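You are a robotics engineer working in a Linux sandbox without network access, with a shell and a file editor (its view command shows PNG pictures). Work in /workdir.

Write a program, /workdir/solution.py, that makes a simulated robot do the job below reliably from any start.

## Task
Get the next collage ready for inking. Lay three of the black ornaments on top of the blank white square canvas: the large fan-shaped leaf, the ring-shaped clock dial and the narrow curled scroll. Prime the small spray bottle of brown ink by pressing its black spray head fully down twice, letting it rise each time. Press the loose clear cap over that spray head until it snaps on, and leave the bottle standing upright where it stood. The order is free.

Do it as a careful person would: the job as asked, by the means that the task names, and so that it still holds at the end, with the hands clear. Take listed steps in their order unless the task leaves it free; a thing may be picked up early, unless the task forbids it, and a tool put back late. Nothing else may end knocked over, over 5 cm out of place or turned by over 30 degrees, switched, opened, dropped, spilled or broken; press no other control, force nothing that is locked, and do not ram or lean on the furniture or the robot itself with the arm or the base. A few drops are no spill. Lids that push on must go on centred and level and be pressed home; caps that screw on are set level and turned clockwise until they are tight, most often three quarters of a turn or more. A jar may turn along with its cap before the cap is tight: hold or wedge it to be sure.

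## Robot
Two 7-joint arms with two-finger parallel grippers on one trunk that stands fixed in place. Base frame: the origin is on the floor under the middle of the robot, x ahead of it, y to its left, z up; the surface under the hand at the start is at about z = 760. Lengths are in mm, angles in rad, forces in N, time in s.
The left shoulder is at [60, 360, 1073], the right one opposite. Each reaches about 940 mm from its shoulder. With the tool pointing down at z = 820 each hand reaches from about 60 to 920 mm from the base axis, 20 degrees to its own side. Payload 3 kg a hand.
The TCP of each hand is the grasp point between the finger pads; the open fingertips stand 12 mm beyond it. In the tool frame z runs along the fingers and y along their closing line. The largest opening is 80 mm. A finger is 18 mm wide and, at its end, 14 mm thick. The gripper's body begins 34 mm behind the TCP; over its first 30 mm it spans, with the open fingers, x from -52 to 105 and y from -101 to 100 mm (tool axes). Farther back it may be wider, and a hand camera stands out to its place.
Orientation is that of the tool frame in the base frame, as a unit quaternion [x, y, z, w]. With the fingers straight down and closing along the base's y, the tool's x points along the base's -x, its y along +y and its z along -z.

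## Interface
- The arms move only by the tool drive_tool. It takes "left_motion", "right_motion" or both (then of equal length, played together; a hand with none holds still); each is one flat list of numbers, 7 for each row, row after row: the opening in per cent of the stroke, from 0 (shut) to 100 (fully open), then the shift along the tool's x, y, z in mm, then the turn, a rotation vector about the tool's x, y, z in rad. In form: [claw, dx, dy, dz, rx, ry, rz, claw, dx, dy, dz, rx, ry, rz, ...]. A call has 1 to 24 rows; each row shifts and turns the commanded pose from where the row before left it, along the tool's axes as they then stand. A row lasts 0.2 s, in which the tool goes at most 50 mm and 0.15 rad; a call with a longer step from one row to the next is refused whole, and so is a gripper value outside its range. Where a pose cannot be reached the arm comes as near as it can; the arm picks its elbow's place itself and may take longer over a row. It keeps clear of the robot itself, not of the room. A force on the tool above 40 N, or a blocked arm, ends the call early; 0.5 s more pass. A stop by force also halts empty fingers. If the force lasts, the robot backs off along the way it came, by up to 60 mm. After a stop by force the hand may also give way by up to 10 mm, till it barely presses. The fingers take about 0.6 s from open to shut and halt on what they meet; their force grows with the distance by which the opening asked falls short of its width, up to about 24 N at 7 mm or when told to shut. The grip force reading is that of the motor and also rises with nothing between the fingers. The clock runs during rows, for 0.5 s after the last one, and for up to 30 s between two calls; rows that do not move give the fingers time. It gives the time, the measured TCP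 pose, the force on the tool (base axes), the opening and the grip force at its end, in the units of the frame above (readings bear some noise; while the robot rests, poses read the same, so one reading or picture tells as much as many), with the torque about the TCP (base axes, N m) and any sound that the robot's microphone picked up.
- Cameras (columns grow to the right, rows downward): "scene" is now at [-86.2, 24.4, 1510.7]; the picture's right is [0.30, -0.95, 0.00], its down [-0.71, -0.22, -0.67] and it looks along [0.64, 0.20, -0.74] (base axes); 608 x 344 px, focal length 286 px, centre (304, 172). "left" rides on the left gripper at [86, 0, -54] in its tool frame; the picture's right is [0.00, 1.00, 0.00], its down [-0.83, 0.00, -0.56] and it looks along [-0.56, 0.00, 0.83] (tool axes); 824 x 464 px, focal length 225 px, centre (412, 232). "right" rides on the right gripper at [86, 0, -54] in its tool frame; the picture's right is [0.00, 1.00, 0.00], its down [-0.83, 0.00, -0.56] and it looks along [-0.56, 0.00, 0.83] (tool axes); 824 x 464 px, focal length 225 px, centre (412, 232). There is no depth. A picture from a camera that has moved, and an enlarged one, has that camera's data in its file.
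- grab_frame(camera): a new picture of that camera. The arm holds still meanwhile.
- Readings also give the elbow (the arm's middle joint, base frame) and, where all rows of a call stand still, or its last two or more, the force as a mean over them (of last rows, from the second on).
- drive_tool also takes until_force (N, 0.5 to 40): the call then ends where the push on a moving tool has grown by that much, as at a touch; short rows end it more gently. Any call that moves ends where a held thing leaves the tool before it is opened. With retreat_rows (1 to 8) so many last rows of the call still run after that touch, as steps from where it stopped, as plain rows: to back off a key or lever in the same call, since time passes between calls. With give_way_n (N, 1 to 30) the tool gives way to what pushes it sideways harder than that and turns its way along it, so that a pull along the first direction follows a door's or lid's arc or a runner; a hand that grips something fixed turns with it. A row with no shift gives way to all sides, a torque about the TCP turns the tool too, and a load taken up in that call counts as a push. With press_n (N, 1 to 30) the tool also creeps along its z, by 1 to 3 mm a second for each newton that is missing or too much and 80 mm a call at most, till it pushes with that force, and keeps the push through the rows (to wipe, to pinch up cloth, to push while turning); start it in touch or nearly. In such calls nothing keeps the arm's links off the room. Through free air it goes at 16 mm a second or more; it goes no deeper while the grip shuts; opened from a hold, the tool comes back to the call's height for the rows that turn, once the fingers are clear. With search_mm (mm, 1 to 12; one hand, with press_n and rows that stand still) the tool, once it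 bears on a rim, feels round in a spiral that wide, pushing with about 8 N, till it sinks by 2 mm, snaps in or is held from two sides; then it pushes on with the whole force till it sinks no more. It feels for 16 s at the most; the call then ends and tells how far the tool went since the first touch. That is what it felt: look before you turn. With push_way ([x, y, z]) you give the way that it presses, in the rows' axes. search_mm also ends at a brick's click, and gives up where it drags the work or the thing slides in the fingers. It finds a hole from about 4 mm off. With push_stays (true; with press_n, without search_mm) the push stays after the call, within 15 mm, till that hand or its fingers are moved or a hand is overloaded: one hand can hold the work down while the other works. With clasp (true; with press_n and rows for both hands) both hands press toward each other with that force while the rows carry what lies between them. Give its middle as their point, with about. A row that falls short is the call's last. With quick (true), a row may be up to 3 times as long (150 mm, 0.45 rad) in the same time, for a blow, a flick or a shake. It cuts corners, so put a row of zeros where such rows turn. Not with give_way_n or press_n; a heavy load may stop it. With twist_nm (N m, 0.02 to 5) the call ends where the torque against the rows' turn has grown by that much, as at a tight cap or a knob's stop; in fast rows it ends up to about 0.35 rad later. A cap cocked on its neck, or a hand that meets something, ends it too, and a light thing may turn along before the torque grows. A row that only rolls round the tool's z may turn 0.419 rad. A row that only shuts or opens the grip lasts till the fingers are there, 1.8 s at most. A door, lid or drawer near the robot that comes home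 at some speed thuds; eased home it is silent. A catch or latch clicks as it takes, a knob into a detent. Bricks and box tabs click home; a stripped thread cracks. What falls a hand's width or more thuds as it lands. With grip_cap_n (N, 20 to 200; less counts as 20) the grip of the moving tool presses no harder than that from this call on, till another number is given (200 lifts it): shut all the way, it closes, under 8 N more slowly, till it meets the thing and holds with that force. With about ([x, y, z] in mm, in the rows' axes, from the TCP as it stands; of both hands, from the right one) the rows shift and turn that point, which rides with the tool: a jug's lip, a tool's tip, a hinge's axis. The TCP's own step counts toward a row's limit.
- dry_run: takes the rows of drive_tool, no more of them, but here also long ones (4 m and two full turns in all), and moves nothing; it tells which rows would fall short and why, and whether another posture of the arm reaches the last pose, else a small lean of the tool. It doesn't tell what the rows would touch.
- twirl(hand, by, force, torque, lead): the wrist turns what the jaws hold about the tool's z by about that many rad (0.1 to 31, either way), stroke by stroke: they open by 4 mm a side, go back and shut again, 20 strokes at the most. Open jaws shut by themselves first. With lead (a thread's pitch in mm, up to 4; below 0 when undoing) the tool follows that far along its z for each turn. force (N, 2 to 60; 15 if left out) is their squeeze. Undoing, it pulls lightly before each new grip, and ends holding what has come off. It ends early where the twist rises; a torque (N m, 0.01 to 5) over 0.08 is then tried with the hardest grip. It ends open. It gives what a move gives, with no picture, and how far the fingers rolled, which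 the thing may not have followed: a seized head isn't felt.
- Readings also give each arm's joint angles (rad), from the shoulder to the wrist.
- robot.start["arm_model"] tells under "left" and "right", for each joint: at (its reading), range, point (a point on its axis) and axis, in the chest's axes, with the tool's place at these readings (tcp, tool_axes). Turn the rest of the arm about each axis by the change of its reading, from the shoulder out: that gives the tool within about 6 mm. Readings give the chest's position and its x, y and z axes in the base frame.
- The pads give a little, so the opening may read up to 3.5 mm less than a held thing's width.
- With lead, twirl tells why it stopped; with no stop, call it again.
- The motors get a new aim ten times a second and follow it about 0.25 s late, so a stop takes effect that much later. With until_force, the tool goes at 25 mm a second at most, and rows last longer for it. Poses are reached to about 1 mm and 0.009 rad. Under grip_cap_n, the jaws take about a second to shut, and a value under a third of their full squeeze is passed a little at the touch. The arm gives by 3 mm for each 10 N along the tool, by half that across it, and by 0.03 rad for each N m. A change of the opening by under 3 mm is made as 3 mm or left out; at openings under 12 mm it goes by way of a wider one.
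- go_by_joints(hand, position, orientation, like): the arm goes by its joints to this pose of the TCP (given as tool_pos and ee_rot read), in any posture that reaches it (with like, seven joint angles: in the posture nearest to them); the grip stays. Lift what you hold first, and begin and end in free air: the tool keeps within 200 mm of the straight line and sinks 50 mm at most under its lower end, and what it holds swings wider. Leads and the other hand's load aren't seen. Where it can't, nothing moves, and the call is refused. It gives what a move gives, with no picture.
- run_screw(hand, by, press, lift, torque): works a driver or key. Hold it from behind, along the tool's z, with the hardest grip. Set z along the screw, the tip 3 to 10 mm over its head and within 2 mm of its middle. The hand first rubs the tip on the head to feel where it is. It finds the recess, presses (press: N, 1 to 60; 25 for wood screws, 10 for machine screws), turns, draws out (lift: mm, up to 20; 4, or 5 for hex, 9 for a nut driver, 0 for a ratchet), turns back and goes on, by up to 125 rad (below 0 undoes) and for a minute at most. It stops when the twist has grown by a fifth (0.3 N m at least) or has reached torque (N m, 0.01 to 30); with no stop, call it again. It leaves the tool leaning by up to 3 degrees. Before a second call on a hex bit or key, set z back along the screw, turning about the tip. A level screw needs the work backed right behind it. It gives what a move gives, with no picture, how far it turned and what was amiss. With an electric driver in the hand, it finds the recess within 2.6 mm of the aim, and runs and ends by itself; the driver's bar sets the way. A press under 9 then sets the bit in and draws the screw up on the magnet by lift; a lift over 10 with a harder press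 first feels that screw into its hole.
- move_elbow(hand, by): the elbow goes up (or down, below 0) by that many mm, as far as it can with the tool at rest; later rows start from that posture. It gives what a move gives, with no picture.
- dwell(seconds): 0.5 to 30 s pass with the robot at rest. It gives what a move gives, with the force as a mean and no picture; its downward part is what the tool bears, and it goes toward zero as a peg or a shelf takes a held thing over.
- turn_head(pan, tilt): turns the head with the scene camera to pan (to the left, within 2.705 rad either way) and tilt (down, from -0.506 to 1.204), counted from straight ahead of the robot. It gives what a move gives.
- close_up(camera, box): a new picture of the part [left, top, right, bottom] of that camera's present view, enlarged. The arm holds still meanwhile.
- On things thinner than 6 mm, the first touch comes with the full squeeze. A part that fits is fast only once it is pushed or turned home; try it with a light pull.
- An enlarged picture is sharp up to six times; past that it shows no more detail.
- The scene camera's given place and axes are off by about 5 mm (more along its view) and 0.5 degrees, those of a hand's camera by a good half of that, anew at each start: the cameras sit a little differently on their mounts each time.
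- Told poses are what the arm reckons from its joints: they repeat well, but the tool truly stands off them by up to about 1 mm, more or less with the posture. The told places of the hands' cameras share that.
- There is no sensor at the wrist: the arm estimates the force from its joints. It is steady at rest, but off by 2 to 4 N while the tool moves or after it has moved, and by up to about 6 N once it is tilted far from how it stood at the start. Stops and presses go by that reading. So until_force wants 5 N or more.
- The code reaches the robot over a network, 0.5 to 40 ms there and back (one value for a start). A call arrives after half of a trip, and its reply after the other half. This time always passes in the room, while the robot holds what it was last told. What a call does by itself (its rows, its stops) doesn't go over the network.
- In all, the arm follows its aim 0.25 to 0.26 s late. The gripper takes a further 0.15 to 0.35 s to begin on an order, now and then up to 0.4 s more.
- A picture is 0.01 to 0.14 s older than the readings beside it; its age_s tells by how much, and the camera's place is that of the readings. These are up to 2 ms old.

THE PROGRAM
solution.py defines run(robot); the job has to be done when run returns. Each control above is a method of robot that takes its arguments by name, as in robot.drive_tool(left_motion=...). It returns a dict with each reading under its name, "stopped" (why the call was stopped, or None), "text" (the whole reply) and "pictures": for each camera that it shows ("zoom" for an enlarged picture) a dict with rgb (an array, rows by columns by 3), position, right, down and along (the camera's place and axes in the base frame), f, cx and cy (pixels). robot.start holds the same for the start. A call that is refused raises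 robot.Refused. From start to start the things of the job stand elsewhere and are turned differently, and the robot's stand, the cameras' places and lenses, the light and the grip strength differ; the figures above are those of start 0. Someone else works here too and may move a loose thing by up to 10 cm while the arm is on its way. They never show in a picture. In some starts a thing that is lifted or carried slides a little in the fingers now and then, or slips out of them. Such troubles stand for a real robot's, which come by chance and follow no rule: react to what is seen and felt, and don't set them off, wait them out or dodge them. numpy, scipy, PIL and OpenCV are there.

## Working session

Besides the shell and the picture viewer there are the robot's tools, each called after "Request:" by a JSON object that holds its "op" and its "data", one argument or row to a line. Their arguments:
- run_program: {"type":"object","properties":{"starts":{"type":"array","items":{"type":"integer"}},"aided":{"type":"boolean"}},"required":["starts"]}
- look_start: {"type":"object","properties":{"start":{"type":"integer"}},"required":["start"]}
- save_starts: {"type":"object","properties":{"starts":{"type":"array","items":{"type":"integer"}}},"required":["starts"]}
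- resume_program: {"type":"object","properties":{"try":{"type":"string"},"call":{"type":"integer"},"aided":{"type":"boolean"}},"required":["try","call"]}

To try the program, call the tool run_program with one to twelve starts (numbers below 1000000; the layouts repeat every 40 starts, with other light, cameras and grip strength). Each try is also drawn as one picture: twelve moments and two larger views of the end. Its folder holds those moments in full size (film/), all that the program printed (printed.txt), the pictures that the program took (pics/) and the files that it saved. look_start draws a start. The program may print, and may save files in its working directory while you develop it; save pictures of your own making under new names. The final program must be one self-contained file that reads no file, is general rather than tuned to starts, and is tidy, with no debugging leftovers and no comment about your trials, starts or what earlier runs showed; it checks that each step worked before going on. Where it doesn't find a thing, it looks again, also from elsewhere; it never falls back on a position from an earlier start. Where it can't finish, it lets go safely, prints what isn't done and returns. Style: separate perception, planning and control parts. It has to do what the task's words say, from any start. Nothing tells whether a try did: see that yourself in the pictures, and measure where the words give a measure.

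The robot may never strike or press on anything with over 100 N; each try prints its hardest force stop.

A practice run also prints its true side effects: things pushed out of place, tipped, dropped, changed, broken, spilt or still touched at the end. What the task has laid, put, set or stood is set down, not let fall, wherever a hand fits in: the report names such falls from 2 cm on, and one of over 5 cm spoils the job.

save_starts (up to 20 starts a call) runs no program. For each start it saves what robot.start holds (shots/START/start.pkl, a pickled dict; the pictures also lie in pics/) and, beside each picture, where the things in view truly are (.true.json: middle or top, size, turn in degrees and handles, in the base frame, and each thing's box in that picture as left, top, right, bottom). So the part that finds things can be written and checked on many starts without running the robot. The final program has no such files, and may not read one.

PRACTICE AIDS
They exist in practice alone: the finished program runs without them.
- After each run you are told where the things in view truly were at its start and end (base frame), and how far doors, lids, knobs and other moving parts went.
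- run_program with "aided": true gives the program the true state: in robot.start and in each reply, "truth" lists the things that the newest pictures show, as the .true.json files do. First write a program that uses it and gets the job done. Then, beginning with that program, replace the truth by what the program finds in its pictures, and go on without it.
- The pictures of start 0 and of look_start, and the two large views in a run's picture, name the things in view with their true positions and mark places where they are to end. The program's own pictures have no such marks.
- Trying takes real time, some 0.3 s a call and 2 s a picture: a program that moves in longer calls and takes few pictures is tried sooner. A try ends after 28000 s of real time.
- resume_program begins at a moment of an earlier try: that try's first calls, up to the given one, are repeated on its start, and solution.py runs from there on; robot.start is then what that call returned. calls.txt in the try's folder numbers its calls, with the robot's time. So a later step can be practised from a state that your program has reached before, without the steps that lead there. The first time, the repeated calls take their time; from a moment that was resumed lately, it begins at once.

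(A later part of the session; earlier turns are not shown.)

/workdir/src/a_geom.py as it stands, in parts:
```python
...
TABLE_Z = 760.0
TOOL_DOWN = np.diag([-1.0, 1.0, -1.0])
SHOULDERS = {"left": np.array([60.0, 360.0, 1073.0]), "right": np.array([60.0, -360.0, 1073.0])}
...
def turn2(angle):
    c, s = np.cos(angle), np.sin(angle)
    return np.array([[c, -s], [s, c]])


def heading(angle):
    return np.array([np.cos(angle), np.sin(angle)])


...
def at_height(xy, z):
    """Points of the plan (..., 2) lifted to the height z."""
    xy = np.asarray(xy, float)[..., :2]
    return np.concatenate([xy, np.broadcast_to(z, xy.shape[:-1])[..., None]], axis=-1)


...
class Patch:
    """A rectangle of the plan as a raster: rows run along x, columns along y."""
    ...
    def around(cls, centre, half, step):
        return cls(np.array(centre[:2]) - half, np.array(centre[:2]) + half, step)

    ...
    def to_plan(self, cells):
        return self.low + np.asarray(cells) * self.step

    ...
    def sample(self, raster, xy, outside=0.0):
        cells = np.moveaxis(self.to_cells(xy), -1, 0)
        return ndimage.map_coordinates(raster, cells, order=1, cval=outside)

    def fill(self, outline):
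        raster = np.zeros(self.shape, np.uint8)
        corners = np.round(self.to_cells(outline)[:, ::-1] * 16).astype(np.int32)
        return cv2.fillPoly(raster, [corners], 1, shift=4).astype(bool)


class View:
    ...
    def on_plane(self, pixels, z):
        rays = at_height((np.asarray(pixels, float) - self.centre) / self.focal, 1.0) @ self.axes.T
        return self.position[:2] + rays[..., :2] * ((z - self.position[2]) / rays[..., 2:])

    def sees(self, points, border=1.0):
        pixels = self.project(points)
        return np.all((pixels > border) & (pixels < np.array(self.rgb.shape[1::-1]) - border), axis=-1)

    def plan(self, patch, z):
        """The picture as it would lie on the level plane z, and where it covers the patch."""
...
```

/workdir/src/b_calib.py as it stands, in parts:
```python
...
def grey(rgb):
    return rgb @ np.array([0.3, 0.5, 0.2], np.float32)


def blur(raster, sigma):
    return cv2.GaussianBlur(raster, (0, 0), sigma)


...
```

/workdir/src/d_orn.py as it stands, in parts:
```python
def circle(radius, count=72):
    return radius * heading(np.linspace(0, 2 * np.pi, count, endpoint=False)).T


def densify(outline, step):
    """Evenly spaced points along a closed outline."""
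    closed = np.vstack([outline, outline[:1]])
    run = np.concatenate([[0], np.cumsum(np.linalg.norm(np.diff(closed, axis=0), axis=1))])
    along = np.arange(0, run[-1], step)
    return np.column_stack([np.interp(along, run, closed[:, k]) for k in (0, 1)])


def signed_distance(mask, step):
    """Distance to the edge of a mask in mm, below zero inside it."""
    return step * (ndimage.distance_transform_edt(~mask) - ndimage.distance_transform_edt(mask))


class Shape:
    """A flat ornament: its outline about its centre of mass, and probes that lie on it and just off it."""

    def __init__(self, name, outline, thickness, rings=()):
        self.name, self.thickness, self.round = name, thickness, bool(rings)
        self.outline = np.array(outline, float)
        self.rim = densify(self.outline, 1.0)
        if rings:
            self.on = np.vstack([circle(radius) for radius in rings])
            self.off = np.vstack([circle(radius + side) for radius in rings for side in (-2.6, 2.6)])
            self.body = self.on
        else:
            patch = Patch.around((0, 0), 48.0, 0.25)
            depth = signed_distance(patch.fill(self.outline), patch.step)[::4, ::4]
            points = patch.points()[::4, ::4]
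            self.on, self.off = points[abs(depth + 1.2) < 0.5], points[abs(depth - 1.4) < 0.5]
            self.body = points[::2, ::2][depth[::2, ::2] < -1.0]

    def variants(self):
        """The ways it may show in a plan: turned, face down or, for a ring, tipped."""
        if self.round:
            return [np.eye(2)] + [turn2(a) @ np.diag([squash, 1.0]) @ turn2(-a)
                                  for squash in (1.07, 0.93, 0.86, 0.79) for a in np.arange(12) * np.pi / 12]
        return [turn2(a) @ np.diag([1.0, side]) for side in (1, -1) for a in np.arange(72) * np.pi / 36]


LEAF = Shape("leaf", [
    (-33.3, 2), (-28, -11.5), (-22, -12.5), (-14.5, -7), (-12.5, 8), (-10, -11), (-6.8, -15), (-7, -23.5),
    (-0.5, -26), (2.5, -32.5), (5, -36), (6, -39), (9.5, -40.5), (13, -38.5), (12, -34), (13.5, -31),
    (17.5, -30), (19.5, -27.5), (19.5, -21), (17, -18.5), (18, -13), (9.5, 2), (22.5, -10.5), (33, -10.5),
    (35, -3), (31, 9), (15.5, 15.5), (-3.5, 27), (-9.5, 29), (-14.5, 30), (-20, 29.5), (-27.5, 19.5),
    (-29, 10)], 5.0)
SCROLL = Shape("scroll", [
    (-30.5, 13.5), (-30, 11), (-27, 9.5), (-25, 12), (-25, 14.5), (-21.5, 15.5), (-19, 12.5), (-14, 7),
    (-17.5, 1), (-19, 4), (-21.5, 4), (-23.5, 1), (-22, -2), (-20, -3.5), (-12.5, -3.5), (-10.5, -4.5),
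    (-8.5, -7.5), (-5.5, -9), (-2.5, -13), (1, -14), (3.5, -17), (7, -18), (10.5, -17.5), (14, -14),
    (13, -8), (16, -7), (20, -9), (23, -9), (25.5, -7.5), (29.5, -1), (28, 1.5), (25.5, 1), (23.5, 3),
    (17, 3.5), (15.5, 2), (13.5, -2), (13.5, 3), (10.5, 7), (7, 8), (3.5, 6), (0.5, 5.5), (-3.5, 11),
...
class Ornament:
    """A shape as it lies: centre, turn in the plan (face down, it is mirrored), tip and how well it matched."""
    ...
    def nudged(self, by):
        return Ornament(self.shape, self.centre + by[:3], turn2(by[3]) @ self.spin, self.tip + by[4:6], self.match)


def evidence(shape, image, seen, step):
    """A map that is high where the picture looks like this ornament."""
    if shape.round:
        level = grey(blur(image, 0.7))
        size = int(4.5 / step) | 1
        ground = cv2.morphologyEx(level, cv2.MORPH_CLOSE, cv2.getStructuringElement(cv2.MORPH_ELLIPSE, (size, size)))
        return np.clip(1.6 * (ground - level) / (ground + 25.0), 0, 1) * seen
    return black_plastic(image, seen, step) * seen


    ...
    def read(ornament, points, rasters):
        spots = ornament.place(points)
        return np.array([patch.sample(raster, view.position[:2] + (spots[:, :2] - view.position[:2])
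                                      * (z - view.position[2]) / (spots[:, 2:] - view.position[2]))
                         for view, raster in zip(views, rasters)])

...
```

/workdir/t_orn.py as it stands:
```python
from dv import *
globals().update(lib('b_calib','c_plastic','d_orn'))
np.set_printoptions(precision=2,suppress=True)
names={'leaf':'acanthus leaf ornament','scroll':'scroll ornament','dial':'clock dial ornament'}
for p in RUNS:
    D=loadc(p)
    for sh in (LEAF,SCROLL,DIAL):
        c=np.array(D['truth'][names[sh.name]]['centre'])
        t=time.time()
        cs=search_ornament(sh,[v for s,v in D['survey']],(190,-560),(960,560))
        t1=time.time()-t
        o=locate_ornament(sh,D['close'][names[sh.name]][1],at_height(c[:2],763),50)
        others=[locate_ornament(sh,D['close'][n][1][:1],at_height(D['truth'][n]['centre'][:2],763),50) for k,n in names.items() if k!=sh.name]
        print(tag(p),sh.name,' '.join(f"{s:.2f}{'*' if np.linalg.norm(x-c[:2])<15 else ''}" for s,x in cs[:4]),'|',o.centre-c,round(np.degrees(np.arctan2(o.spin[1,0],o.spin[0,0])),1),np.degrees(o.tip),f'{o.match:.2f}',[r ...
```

View /workdir/v/a.png

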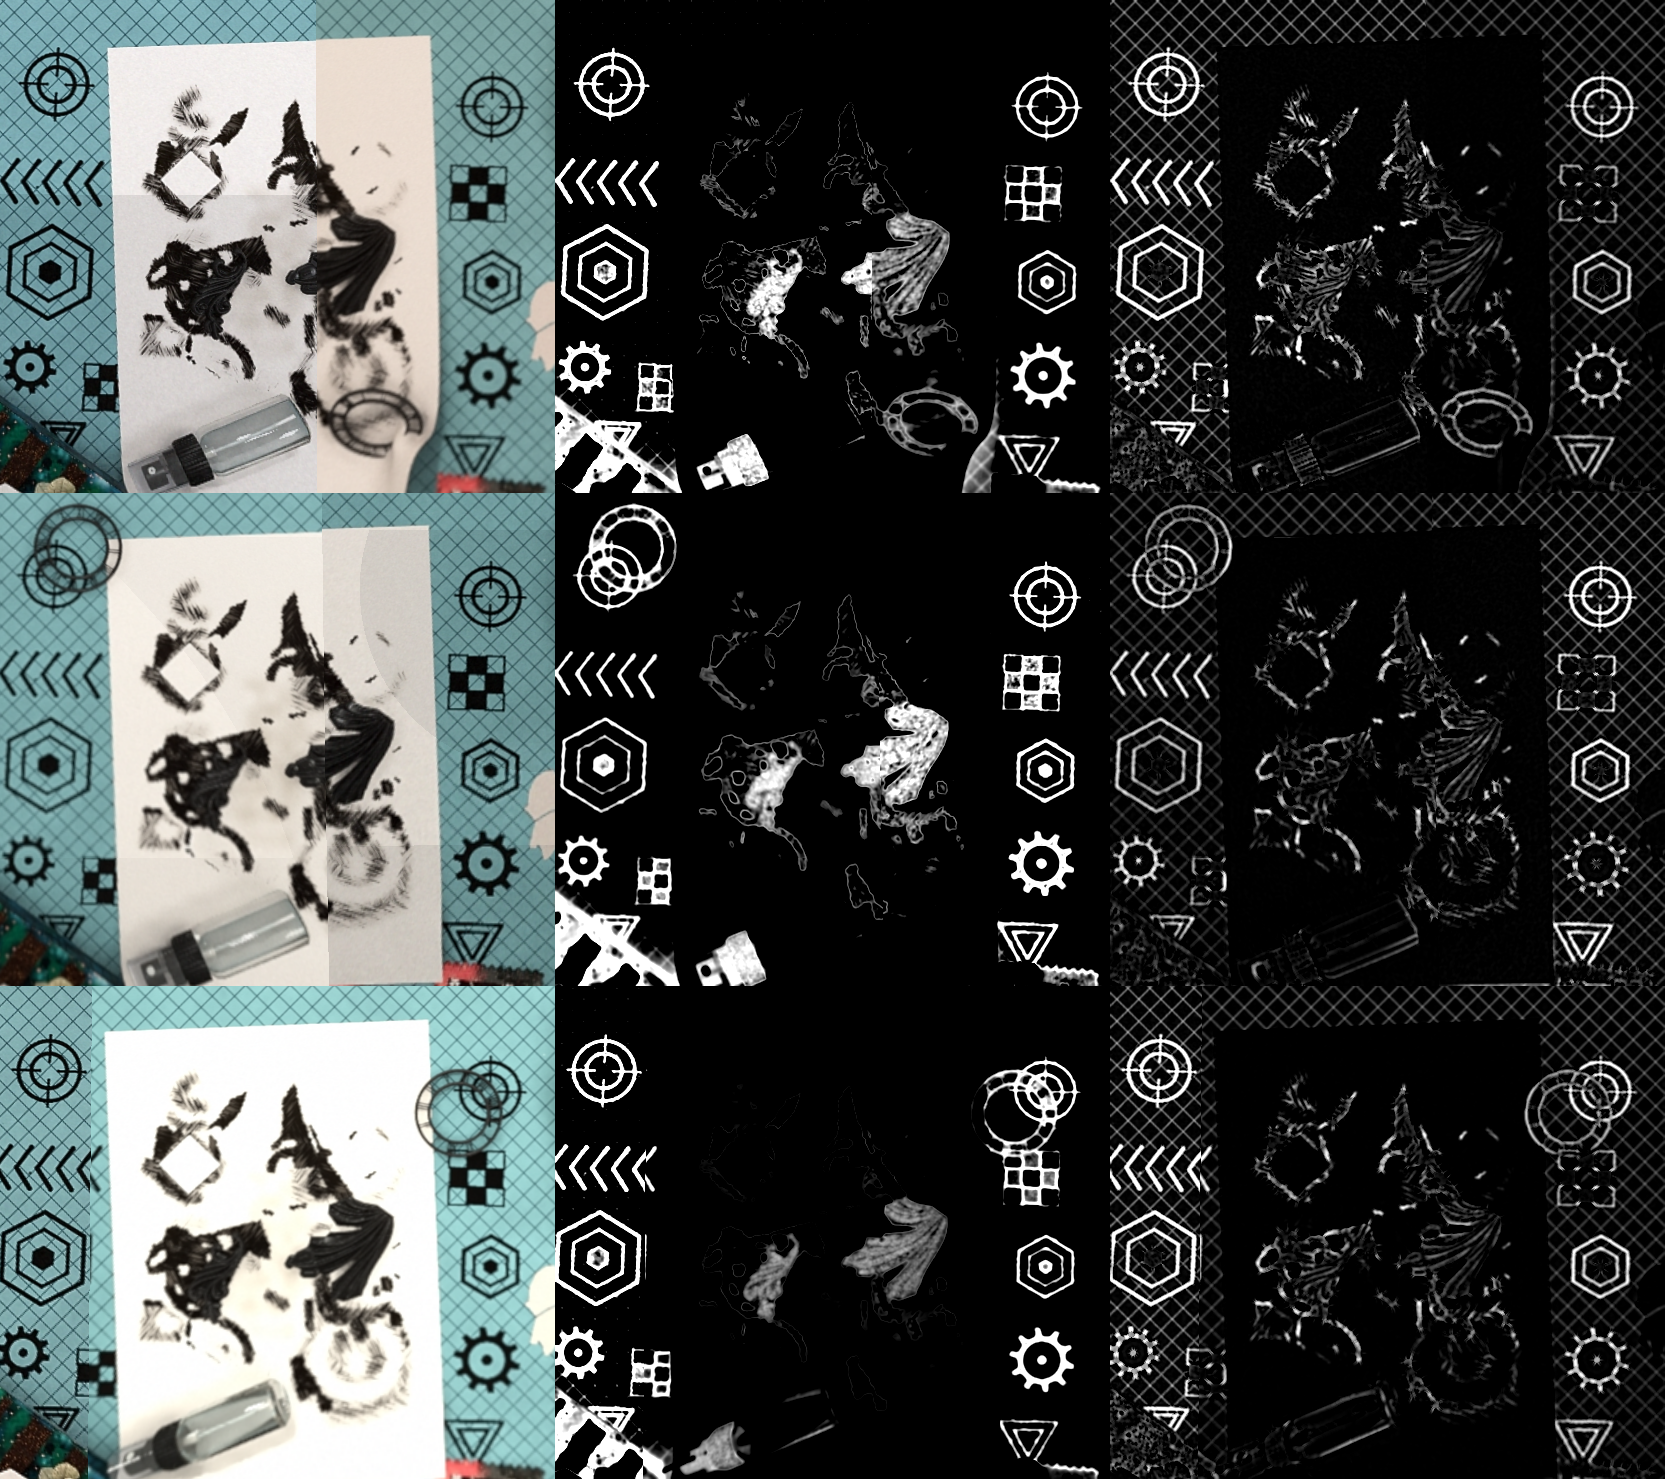

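```bash
cd /workdir && cat > src/c_plastic.py <<'E'


def black_plastic(image, seen, step):
    """How much each place looks like black plastic, from 0 to 1. Ink is as dark, but browner."""
    smooth = blur(image, max(0.3 / step, 0.7))
    level = grey(smooth)
    light = seen & (level >= np.percentile(level[seen], 70))
    neutral = light & (smooth[..., 0] > 0.85 * smooth[..., 2])
    if neutral.sum() > 0.05 * light.sum():
        white = np.median(smooth[neutral], axis=0)
    else:
        white = np.full(3, np.median(smooth[light].max(axis=-1)), np.float32)
    shade = smooth / np.maximum(white, 1.0)
    dark = np.clip((0.5 - shade.max(axis=-1)) / 0.22, 0, 1)
    warmth = (shade[..., 0] - shade[..., 2]) / (shade.mean(axis=-1) + 0.05)
    plastic = dark * np.interp(warmth, [-0.45, -0.22, -0.02, 0.19], [0, 1, 1, 0]).astype(np.float32) * seen
    strongest = ndimage.maximum_filter(blur(plastic, 2.0 / step), int(50 / step))
    return np.minimum(plastic / np.maximum(0.9 * strongest, 0.3), 1.0)


def dark_lines(image, seen, step, width):
    """Dark lines as complex numbers of size below 1, whose angle is twice that of the line's normal."""
    level = blur(np.log(grey(image) + 25.0), 0.4 * width / step)
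    xx, yy, xy = (cv2.Sobel(level, cv2.CV_32F, dy, dx) / 4 for dx, dy in ((2, 0), (0, 2), (1, 1)))
    bend = (xx - yy + 2j * xy) * (width / step) ** 2
    return bend / (abs(bend) + 0.25) * seen
E
python3 - <<'E'
s=open('/workdir/src/d_orn.py').read()
a=s.index('class Shape:'); b=s.index('LEAF = ')
s=s[:a]+'''class Shape:
    """A flat ornament: its outline about its centre of mass, and weighted probes on it and just off it."""

    def __init__(self, name, outline, thickness, rings=()):
        self.name, self.thickness, self.round = name, thickness, bool(rings)
        self.outline = np.array(outline, float)
        self.rim = densify(self.outline, 1.0)
        if rings:
            groups = [(circle(radius + side), share / len(rings))
                      for radius in rings for side, share in ((0.0, 0.6), (-2.4, -0.2), (2.4, -0.2))]
        else:
            patch = Patch.around((0, 0), 48.0, 0.25)
            depth = signed_distance(patch.fill(self.outline), patch.step)[::4, ::4]
            points = patch.points()[::4, ::4]
            groups = [(points[abs(depth + 1.2) < 0.5], 0.65), (points[abs(depth - 1.4) < 0.5], -1.0),
                      (points[::3, ::3][depth[::3, ::3] < -2.0], 0.35)]
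        self.probes = np.vstack([points for points, _ in groups])
        self.weights = np.concatenate([np.full(len(points), share / len(points)) for points, share in groups])
        if rings:
            self.weights = self.weights * np.exp(-2j * np.arctan2(self.probes[:, 1], self.probes[:, 0]))

    def variants(self):
        """The ways it may show in a plan: turned, face down or, for a ring, tipped."""
        if self.round:
            return [np.eye(2)] + [turn2(a) @ np.diag([squash, 1.0]) @ turn2(-a)
                                  for squash in (1.07, 0.93, 0.86, 0.79, 0.72) for a in np.arange(12) * np.pi / 12]
        return [turn2(a) @ np.diag([1.0, side]) for side in (1, -1) for a in np.arange(60) * np.pi / 30]

    def evidence(self, view, patch, z):
        """The map of a view that the probes are weighed on."""
        image, seen = view.plan(patch, z)
        if seen.sum() < 400:
            return np.zeros(patch.shape, np.float32)
        return dark_lines(image, seen, patch.step, 2.4) if self.round else black_plastic(image, seen, patch.step)


'''+s[b:]
a=s.index('def evidence(shape')
s=s[:a]+'''def correlate(raster, step, probes, weights):
    """The real part of the weighted sum over the probes, for each place that they may be centred on."""
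    half = int(abs(probes).max() / step) + 2
    kernel = np.zeros((2 * half + 1, 2 * half + 1), np.complex64)
    cells = probes / step + half
    base = np.floor(cells).astype(int)
    for corner in ((0, 0), (0, 1), (1, 0), (1, 1)):
        np.add.at(kernel, tuple((base + corner).T), weights * np.prod(1 - abs(cells - base - corner), axis=1))

    def run_filter(part):
        return cv2.filter2D(part(raster).astype(np.float32), -1, part(kernel).copy(), borderType=cv2.BORDER_CONSTANT)

    return run_filter(np.real) - run_filter(np.imag) if np.iscomplexobj(raster) else run_filter(np.real)


def peaks(score, patch, apart, count):
    """The highest local maxima of a map, as (score, cell)."""
    top = (score == ndimage.maximum_filter(score, int(2 * apart / patch.step) | 1)) & (score > 0.01)
    cells = sorted(map(tuple, np.argwhere(top)), key=lambda cell: -score[cell])
    return [(float(score[cell]), cell) for cell in cells[:count]]


def match_shape(shape, raster, patch, every, count):
    """The best places of a shape in its map of evidence, as (score, centre, variant)."""
    raster = ndimage.gaussian_filter(raster, 0.3 * every)[::every, ::every]
    variants = shape.variants()
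    best, which = np.full(raster.shape, -1.0, np.float32), np.zeros(raster.shape, int)
    for k, variant in enumerate(variants):
        score = correlate(raster, every * patch.step, shape.probes @ variant.T, shape.weights)
        which[score > best] = k
        best = np.maximum(best, score)
    return [(score, patch.to_plan(every * np.array(cell)), variants[which[cell]])
            for score, cell in peaks(best, patch, 15.0 / every, count)]


def footprint(view, z, step):
    """The part of the work area that a view covers on the level plane z."""
    height, width = view.rgb.shape[:2]
    corners = view.on_plane([(0, 0), (width, 0), (0, height), (width, height)], z)
    low = np.clip(corners.min(axis=0), *WORK_AREA)
    return Patch(low, np.maximum(np.clip(corners.max(axis=0), *WORK_AREA), low + 30.0), step)


def search_ornament(shape, view):
    """Likely places of an ornament in a wide view, as (score, centre)."""
    z = TABLE_Z + 3.0
    patch = footprint(view, z, 0.6)
    return [found[:2] for found in match_shape(shape, shape.evidence(view, patch, z), patch, 2, 4)]


def locate_ornament(shape, views, near, half):
    """The pose of an ornament in space from close views, of which the first looks straight down on it."""
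    z = near[2]
    patch = Patch.around(near, half, 0.3)
    maps = [shape.evidence(view, patch, z) for view in views]
    found = match_shape(shape, maps[0], patch, 3, 1)
    if not found:
        return None
    _, centre, variant = found[0]

    def agreement(ornament, rasters):
        spots = ornament.place(shape.probes)
        return np.mean([(patch.sample(raster, view.slide_to(spots, z)) @ shape.weights).real
                        for view, raster in zip(views, rasters)])

    def on_sight_line(height, tip):
        return Ornament(shape, at_height(views[0].slide_to(at_height(centre, z), height), height),
                        np.eye(2) if shape.round else variant, tip)

    soft = [ndimage.gaussian_filter(raster, 2.0) for raster in maps]
    ornament = on_sight_line(z, (0, 0))
    free = [0, 1] if shape.round else [0, 1, 3]
    if len(views) > 1:
        tips = [(0, 0)] + [size * heading(a) for size in (0.12, 0.24, 0.36, 0.48) for a in np.arange(12) * np.pi / 6]
        ornament = max((on_sight_line(height, tip) for height in TABLE_Z + np.arange(1, 48, 2.5)
                        for tip in (tips if shape.round else tips[:1])), key=lambda guess: agreement(guess, soft))
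        free += [2, 4, 5]
    steps = np.diag([1.0, 1.0, 1.5, 0.04, 0.06, 0.06])[free]
    for rasters in (soft, maps):
        fit = minimize(lambda u: -agreement(ornament.nudged(u @ steps), rasters), np.zeros(len(free)),
                       method="Nelder-Mead", options=dict(
                           initial_simplex=np.eye(len(free) + 1, len(free)), xatol=0.03, fatol=1e-4))
        ornament = ornament.nudged(fit.x @ steps)
    ornament.match = agreement(ornament, maps[:1])
    return ornament


def merge(candidates, apart=25.0):
    """Candidates (score, place), the best first, without those that lie next to a better one."""
    kept = []
    for score, place in sorted(candidates, key=lambda candidate: -candidate[0]):
        if all(np.linalg.norm(place - other) > apart for _, other in kept):
            kept.append((score, place))
    return kept
'''
open('/workdir/src/d_orn.py','w').write(s)
s=open('/workdir/src/a_geom.py').read()
s=s.replace('''    def sees(self''','''    def slide_to(self, points, z):
        """Where the lines of sight through these points meet the level plane z."""
        rays = np.asarray(points, float) - self.position
        return self.position[:2] + rays[..., :2] * ((z - self.position[2]) / rays[..., 2:])

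    def sees(self''')
s=s.replace("TOOL_DOWN =","WORK_AREA = np.array([170.0, -620.0]), np.array([960.0, 620.0])\nTOOL_DOWN =")
open('/workdir/src/a_geom.py','w').write(s)
s=open('/workdir/t_orn.py').read()
s=s.replace("search_ornament(sh,[v for s,v in D['survey']],(190,-560),(960,560))","merge(sum([search_ornament(sh,v) for s,v in D['survey']],[]))")
s=s.replace("[round(q.match,2) for q in others if q]","[round(float(q.match),2) for q in others if q]")
open('/workdir/t_orn.py','w').write(s)
E
python3 t_orn.py
```

```text
9 leaf 0.74* 0.37 0.36 0.35 | [-1.86  6.04 -1.  ] -0.6 [0. 0.] 0.87 [0.3, 0.3] 9.5 0.8
9 scroll 0.66* 0.42 0.40 0.40 | [-0.83 -2.14  1.92] -0.3 [0.09 0.5 ] 0.73 [0.43, 0.35] 11.0 0.8
9 dial 0.60* 0.36 0.34 0.22 | [ 0.06  0.07 -2.53] 0.0 [-1.48 -0.61] 0.64 [0.08, 0.14] 10.5 0.8
0 leaf 0.76* 0.38 0.37 0.36 | [-1.45  5.22 -1.  ] -0.4 [0. 0.] 0.90 [0.3, 0.26] 9.7 0.8
0 scroll 0.60* 0.46 0.44 0.43 | [-0.04 -0.56 -0.74] -0.3 [-0.35 -0.89] 0.71 [0.43, 0.34] 11.2 0.8
0 dial 0.60* 0.38 0.33 0.25 | [-0.18 -0.95 -2.07] 0.0 [ 0.93 -3.37] 0.73 [0.06, 0.14] 10.6 0.8
11 leaf 0.68* 0.38 0.37 0.36 | [-2.41  4.69 -1.  ] 0.0 [0. 0.] 0.82 [0.29, 0.27] 9.8 0.8
11 scroll 0.64* 0.43 0.41 0.40 | [-0.6   0.18 -1.95] -0.2 [-0.96  0.59] 0.82 [0.42, 0.32] 11.1 0.8
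11 dial 0.37 0.34 0.27* 0.24 | [-1.39 -0.58 -1.66] 0.0 [-3.12 21.73] 0.65 [0.06, 0.15] 11.0 0.9
12 leaf 0.73* 0.38 0.38 0.37 | [-0.2   6.11 -1.  ] -0.0 [0. 0.] 0.89 [0.29, 0.2] 10.0 0.8
12 scroll 0.67* 0.45 0.44 0.43 | [ 0.49  0.99 -2.04] -0.1 [-1.47  0.1 ] 0.74 [0.43, 0.3] 10.8 0.7
12 dial 0.51* 0.36 0.36 0.25 | [ 0.39  0.16 -0.86] 0.0 [-5.25 10.3 ] 0.74 [0.1, 0.15] 10.3 0.8
2 leaf 0.75* 0.39 0.38 0.36 | [-0.9   5.76 -1.  ] -0.1 [0. 0.] 0.89 [0.29, 0.29] 9.7 0.7
2 scroll 0.67* 0.44 0.44 0.44 | [ 0.99  0.25 -2.08] -0.1 [-1.32 -1.12] 0.74 [0.43, 0.39] 10.8 0.7
2 dial 0.57* 0.38 0.36 0.28 | [ 0.59 -0.93 -3.07] 0.0 [ 0.84 -2.46] 0.54 [0.09, 0.15] 10.3 0.8
44 leaf 0.75* 0.39 0.39 0.36 | [-2.46  4.46 -1.  ] -0.3 [0. 0.] 0.86 [0.28, 0.28] 9.5 0.7
44 scroll 0.60* 0.47 0.44 0.42 | [-0.92 -0.53 -1.38] -0.5 [-0.7  -0.61] 0.70 [0.4, 0.48] 10.4 0.7
44 dial 0.53* 0.39 0.33 0.27 | [-1.38 -1.34 -2.27] 0.0 [-0.07 -0.79] 0.66 [0.06, 0.15] 10.1 0.8
5 leaf 0.80* 0.40 0.38 0.37 | [-1.11  5.49 -1.  ] 0.0 [0. 0.] 0.90 [0.32, 0.19] 9.3 0.7
5 scroll 0.58* 0.43 0.43 0.42 | [ 0.33 -0.13  1.01] -0.4 [-0.48 -1.16] 0.66 [0.44, 0.33] 11.0 0.7
5 dial 0.66* 0.37 0.37 0.28 | [ 0.18 -0.3   0.28] 0.0 [ 0.09 -1.14] 0.82 [0.07, 0.09] 10.4 0.8
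56 leaf 0.65* 0.34 0.34 0.33 | [-3.02  3.98 -1.  ] 0.1 [0. 0.] 0.85 [0.28, 0.29] 10.0 0.8
56 scroll 0.63* 0.50 0.39 0.39 | [0.26 0.01 3.2 ] 0.2 [-0.64  2.56] 0.79 [0.42, 0.38] 11.5 0.8
56 dial 0.55* 0.34 0.21 0.19 | [ 16.98 -15.67  -2.18] 0.0 [-2.69 -2.12] 0.30 [0.09, 0.11] 10.7 0.9
7 leaf 0.72* 0.38 0.37 0.36 | [-2.98  7.79 -1.  ] -0.2 [0. 0.] 0.89 [0.27, 0.3] 10.2 0.8
7 scroll 0.67* 0.44 0.44 0.43 | [-1.01  2.72 -2.66] -0.4 [-1.5  -0.59] 0.83 [0.46, 0.36] 11.6 0.8
7 dial 0.50* 0.36 0.26 0.23 | [-2.28  1.2  -2.03] 0.0 [-1.27 -0.46] 0.56 [0.07, 0.15] 11.3 0.9
```

```bash
cd /workdir && ls -la . src runs | head -100 && cat src/a_geom.py
```

```text
.:
total 80
drwxr-xr-x  8 agent agent  4096 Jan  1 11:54 .
drwxr-xr-x 22 root  root   4096 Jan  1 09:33 ..
-rw-r--r--  1 agent agent  2960 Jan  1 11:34 base.py
-rw-r--r--  1 agent agent  1679 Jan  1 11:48 calib.pkl
-rw-r--r--  1 agent agent   950 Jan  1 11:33 dev.py
-rw-r--r--  1 agent agent  1535 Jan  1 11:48 dv.py
-rw-r--r--  1 agent agent   588 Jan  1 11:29 mont.py
drwxr-xr-x  2 agent agent  4096 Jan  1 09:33 pics
-rw-r--r--  1 agent agent  2059 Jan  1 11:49 polys.pkl
drwxr-xr-x 18 agent agent  4096 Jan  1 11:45 runs
drwxr-xr-x 22 agent agent  4096 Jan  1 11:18 shots
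-rw-r--r--  1 agent agent 12160 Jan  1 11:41 solution.py
drwxr-xr-x  2 agent agent  4096 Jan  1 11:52 src
drwxr-xr-x  3 agent agent  4096 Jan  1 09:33 start0
-rw-r--r--  1 agent agent   982 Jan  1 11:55 t_orn.py
-rw-r--r--  1 agent agent   492 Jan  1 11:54 t_vis.py
-rw-r--r--  1 agent agent   541 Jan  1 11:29 tab.py
drwxr-xr-x  2 agent agent  4096 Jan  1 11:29 v

runs:
total 72
drwxr-xr-x 18 agent agent 4096 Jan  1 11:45 .
drwxr-xr-x  8 agent agent 4096 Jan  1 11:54 ..
drwxr-xr-x  3 agent agent 4096 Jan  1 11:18 002_start1
drwxr-xr-x  4 agent agent 4096 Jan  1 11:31 003_start4
drwxr-xr-x  4 agent agent 4096 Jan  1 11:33 004_start11
drwxr-xr-x  4 agent agent 4096 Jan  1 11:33 004_start12
drwxr-xr-x  4 agent agent 4096 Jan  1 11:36 005_start4
drwxr-xr-x  4 agent agent 4096 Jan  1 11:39 006_start0
drwxr-xr-x  4 agent agent 4096 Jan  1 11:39 006_start9
drwxr-xr-x  4 agent agent 4096 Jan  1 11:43 007_start9
drwxr-xr-x  4 agent agent 4096 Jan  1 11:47 008_start0
drwxr-xr-x  4 agent agent 4096 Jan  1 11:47 008_start11
drwxr-xr-x  4 agent agent 4096 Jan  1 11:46 008_start12
drwxr-xr-x  4 agent agent 4096 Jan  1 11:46 008_start2
drwxr-xr-x  4 agent agent 4096 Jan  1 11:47 008_start44
drwxr-xr-x  4 agent agent 4096 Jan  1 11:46 008_start5
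drwxr-xr-x  4 agent agent 4096 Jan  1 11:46 008_start56
drwxr-xr-x  4 agent agent 4096 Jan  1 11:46 008_start7

src:
total 44
drwxr-xr-x 2 agent agent 4096 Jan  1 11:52 .
drwxr-xr-x 8 agent agent 4096 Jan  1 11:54 ..
-rw-r--r-- 1 agent agent 5901 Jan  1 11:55 a_geom.py
-rw-r--r-- 1 agent agent 2649 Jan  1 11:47 b_calib.py
-rw-r--r-- 1 agent agent 1367 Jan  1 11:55 c_plastic.py
-rw-r--r-- 1 agent agent 9140 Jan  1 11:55 d_orn.py
-rw-r--r-- 1 agent agent 2555 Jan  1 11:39 x_collect.py
-rw-r--r-- 1 agent agent 4037 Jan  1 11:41 x_ctl.py
import cv2
import numpy as np
from scipy import ndimage
from scipy.optimize import least_squares, minimize
from scipy.spatial.transform import Rotation

# ======================================================================
# Geometry (mm, rad, N; base frame unless said otherwise)
# ======================================================================

TABLE_Z = 760.0
WORK_AREA = np.array([170.0, -620.0]), np.array([960.0, 620.0])
TOOL_DOWN = np.diag([-1.0, 1.0, -1.0])
SHOULDERS = {"left": np.array([60.0, 360.0, 1073.0]), "right": np.array([60.0, -360.0, 1073.0])}
TIP = 12.3                      # fingertips beyond the TCP
STROKE = 80.0


def turn(vector):
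    return Rotation.from_rotvec(vector).as_matrix()


def turn2(angle):
    c, s = np.cos(angle), np.sin(angle)
    return np.array([[c, -s], [s, c]])


def heading(angle):
    return np.array([np.cos(angle), np.sin(angle)])


def wrap(angle):
    return (angle + np.pi) % (2 * np.pi) - np.pi


def at_height(xy, z):
    """Points of the plan (..., 2) lifted to the height z."""
    xy = np.asarray(xy, float)[..., :2]
    return np.concatenate([xy, np.broadcast_to(z, xy.shape[:-1])[..., None]], axis=-1)


class Pose:
    """A tool pose: the TCP, the heading that its camera looks along, and a lean off the vertical."""

    def __init__(self, point, yaw=0.0, lean=(0.0, 0.0)):
        self.point = np.array(point, float)
        self.yaw = float(yaw)
        self.lean = np.array(lean, float)

    @classmethod
    def from_axes(cls, point, axes):
        swing = np.cross([0.0, 0.0, -1.0], axes[:, 2])
        size = np.linalg.norm(swing)
        swing = swing * (np.arctan2(size, -axes[2, 2]) / size if size > 1e-9 else 0.0)
        flat = turn(-swing) @ axes @ TOOL_DOWN
        return cls(point, np.arctan2(flat[1, 0], flat[0, 0]), swing[:2])

    @property
    def axes(self):
        return turn([*self.lean, 0.0]) @ turn([0.0, 0.0, self.yaw]) @ TOOL_DOWN

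    def moved(self, shift):
        return Pose(self.point + shift, self.yaw, self.lean)

    def at_z(self, z):
        return Pose(at_height(self.point, z), self.yaw, self.lean)

    def toward(self, other, share):
        return Pose(self.point + share * (other.point - self.point),
                    self.yaw + share * (other.yaw - self.yaw),
                    self.lean + share * (other.lean - self.lean))


class Patch:
    """A rectangle of the plan as a raster: rows run along x, columns along y."""

    def __init__(self, low, high, step):
        self.low, self.step = np.array(low, float), float(step)
        self.shape = tuple(np.round((np.array(high) - self.low) / step).astype(int) + 1)

    @classmethod
    def around(cls, centre, half, step):
        return cls(np.array(centre[:2]) - half, np.array(centre[:2]) + half, step)

    def points(self):
        return self.to_plan(np.stack(np.indices(self.shape), axis=-1))

    def to_plan(self, cells):
        return self.low + np.asarray(cells) * self.step

    def to_cells(self, xy):
        return (np.asarray(xy)[..., :2] - self.low) / self.step

    def sample(self, raster, xy, outside=0.0):
        cells = np.moveaxis(self.to_cells(xy), -1, 0)
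        return ndimage.map_coordinates(raster, cells, order=1, cval=outside)

    def fill(self, outline):
        raster = np.zeros(self.shape, np.uint8)
        corners = np.round(self.to_cells(outline)[:, ::-1] * 16).astype(np.int32)
        return cv2.fillPoly(raster, [corners], 1, shift=4).astype(bool)


class View:
    """A picture with its camera. The columns of axes are the picture's right, its down and its line of sight."""

    def __init__(self, rgb, position, axes, focal, centre):
        self.rgb, self.position, self.axes = rgb, np.array(position, float), np.array(axes, float)
        self.focal, self.centre = float(focal), np.array(centre, float)

    @classmethod
    def from_picture(cls, picture):
        axes = np.column_stack([picture["right"], picture["down"], picture["along"]])
        return cls(picture["rgb"], picture["position"], Rotation.from_matrix(axes).as_matrix(),
                   picture["f"], (picture["cx"], picture["cy"]))

    def corrected(self, mount_error):
        """The view with its camera shifted and turned (six numbers, in the camera's own axes)."""
        return View(self.rgb, self.position + self.axes @ mount_error[:3],
                    self.axes @ turn(mount_error[3:]), self.focal, self.centre)

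    def project(self, points):
        local = (np.asarray(points, float) - self.position) @ self.axes
        return self.centre + self.focal * local[..., :2] / np.maximum(local[..., 2:], 1e-3)

    def on_plane(self, pixels, z):
        rays = at_height((np.asarray(pixels, float) - self.centre) / self.focal, 1.0) @ self.axes.T
        return self.position[:2] + rays[..., :2] * ((z - self.position[2]) / rays[..., 2:])

    def slide_to(self, points, z):
        """Where the lines of sight through these points meet the level plane z."""
        rays = np.asarray(points, float) - self.position
        return self.position[:2] + rays[..., :2] * ((z - self.position[2]) / rays[..., 2:])

    def sees(self, points, border=1.0):
        pixels = self.project(points)
        return np.all((pixels > border) & (pixels < np.array(self.rgb.shape[1::-1]) - border), axis=-1)

    def plan(self, patch, z):
        """The picture as it would lie on the level plane z, and where it covers the patch."""
        points = at_height(patch.points(), z)
        pixels = (self.project(points) - 0.5).astype(np.float32)
        source = self.rgb.astype(np.float32)
        shrink = np.median(np.linalg.norm(np.diff(pixels[:, patch.shape[1] // 2], axis=0), axis=-1))
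        if shrink > 1.5:
            source = cv2.GaussianBlur(source, (0, 0), min(0.4 * shrink, 5.0))
        return cv2.remap(source, pixels, None, cv2.INTER_LINEAR, borderMode=cv2.BORDER_REPLICATE), self.sees(points)
```

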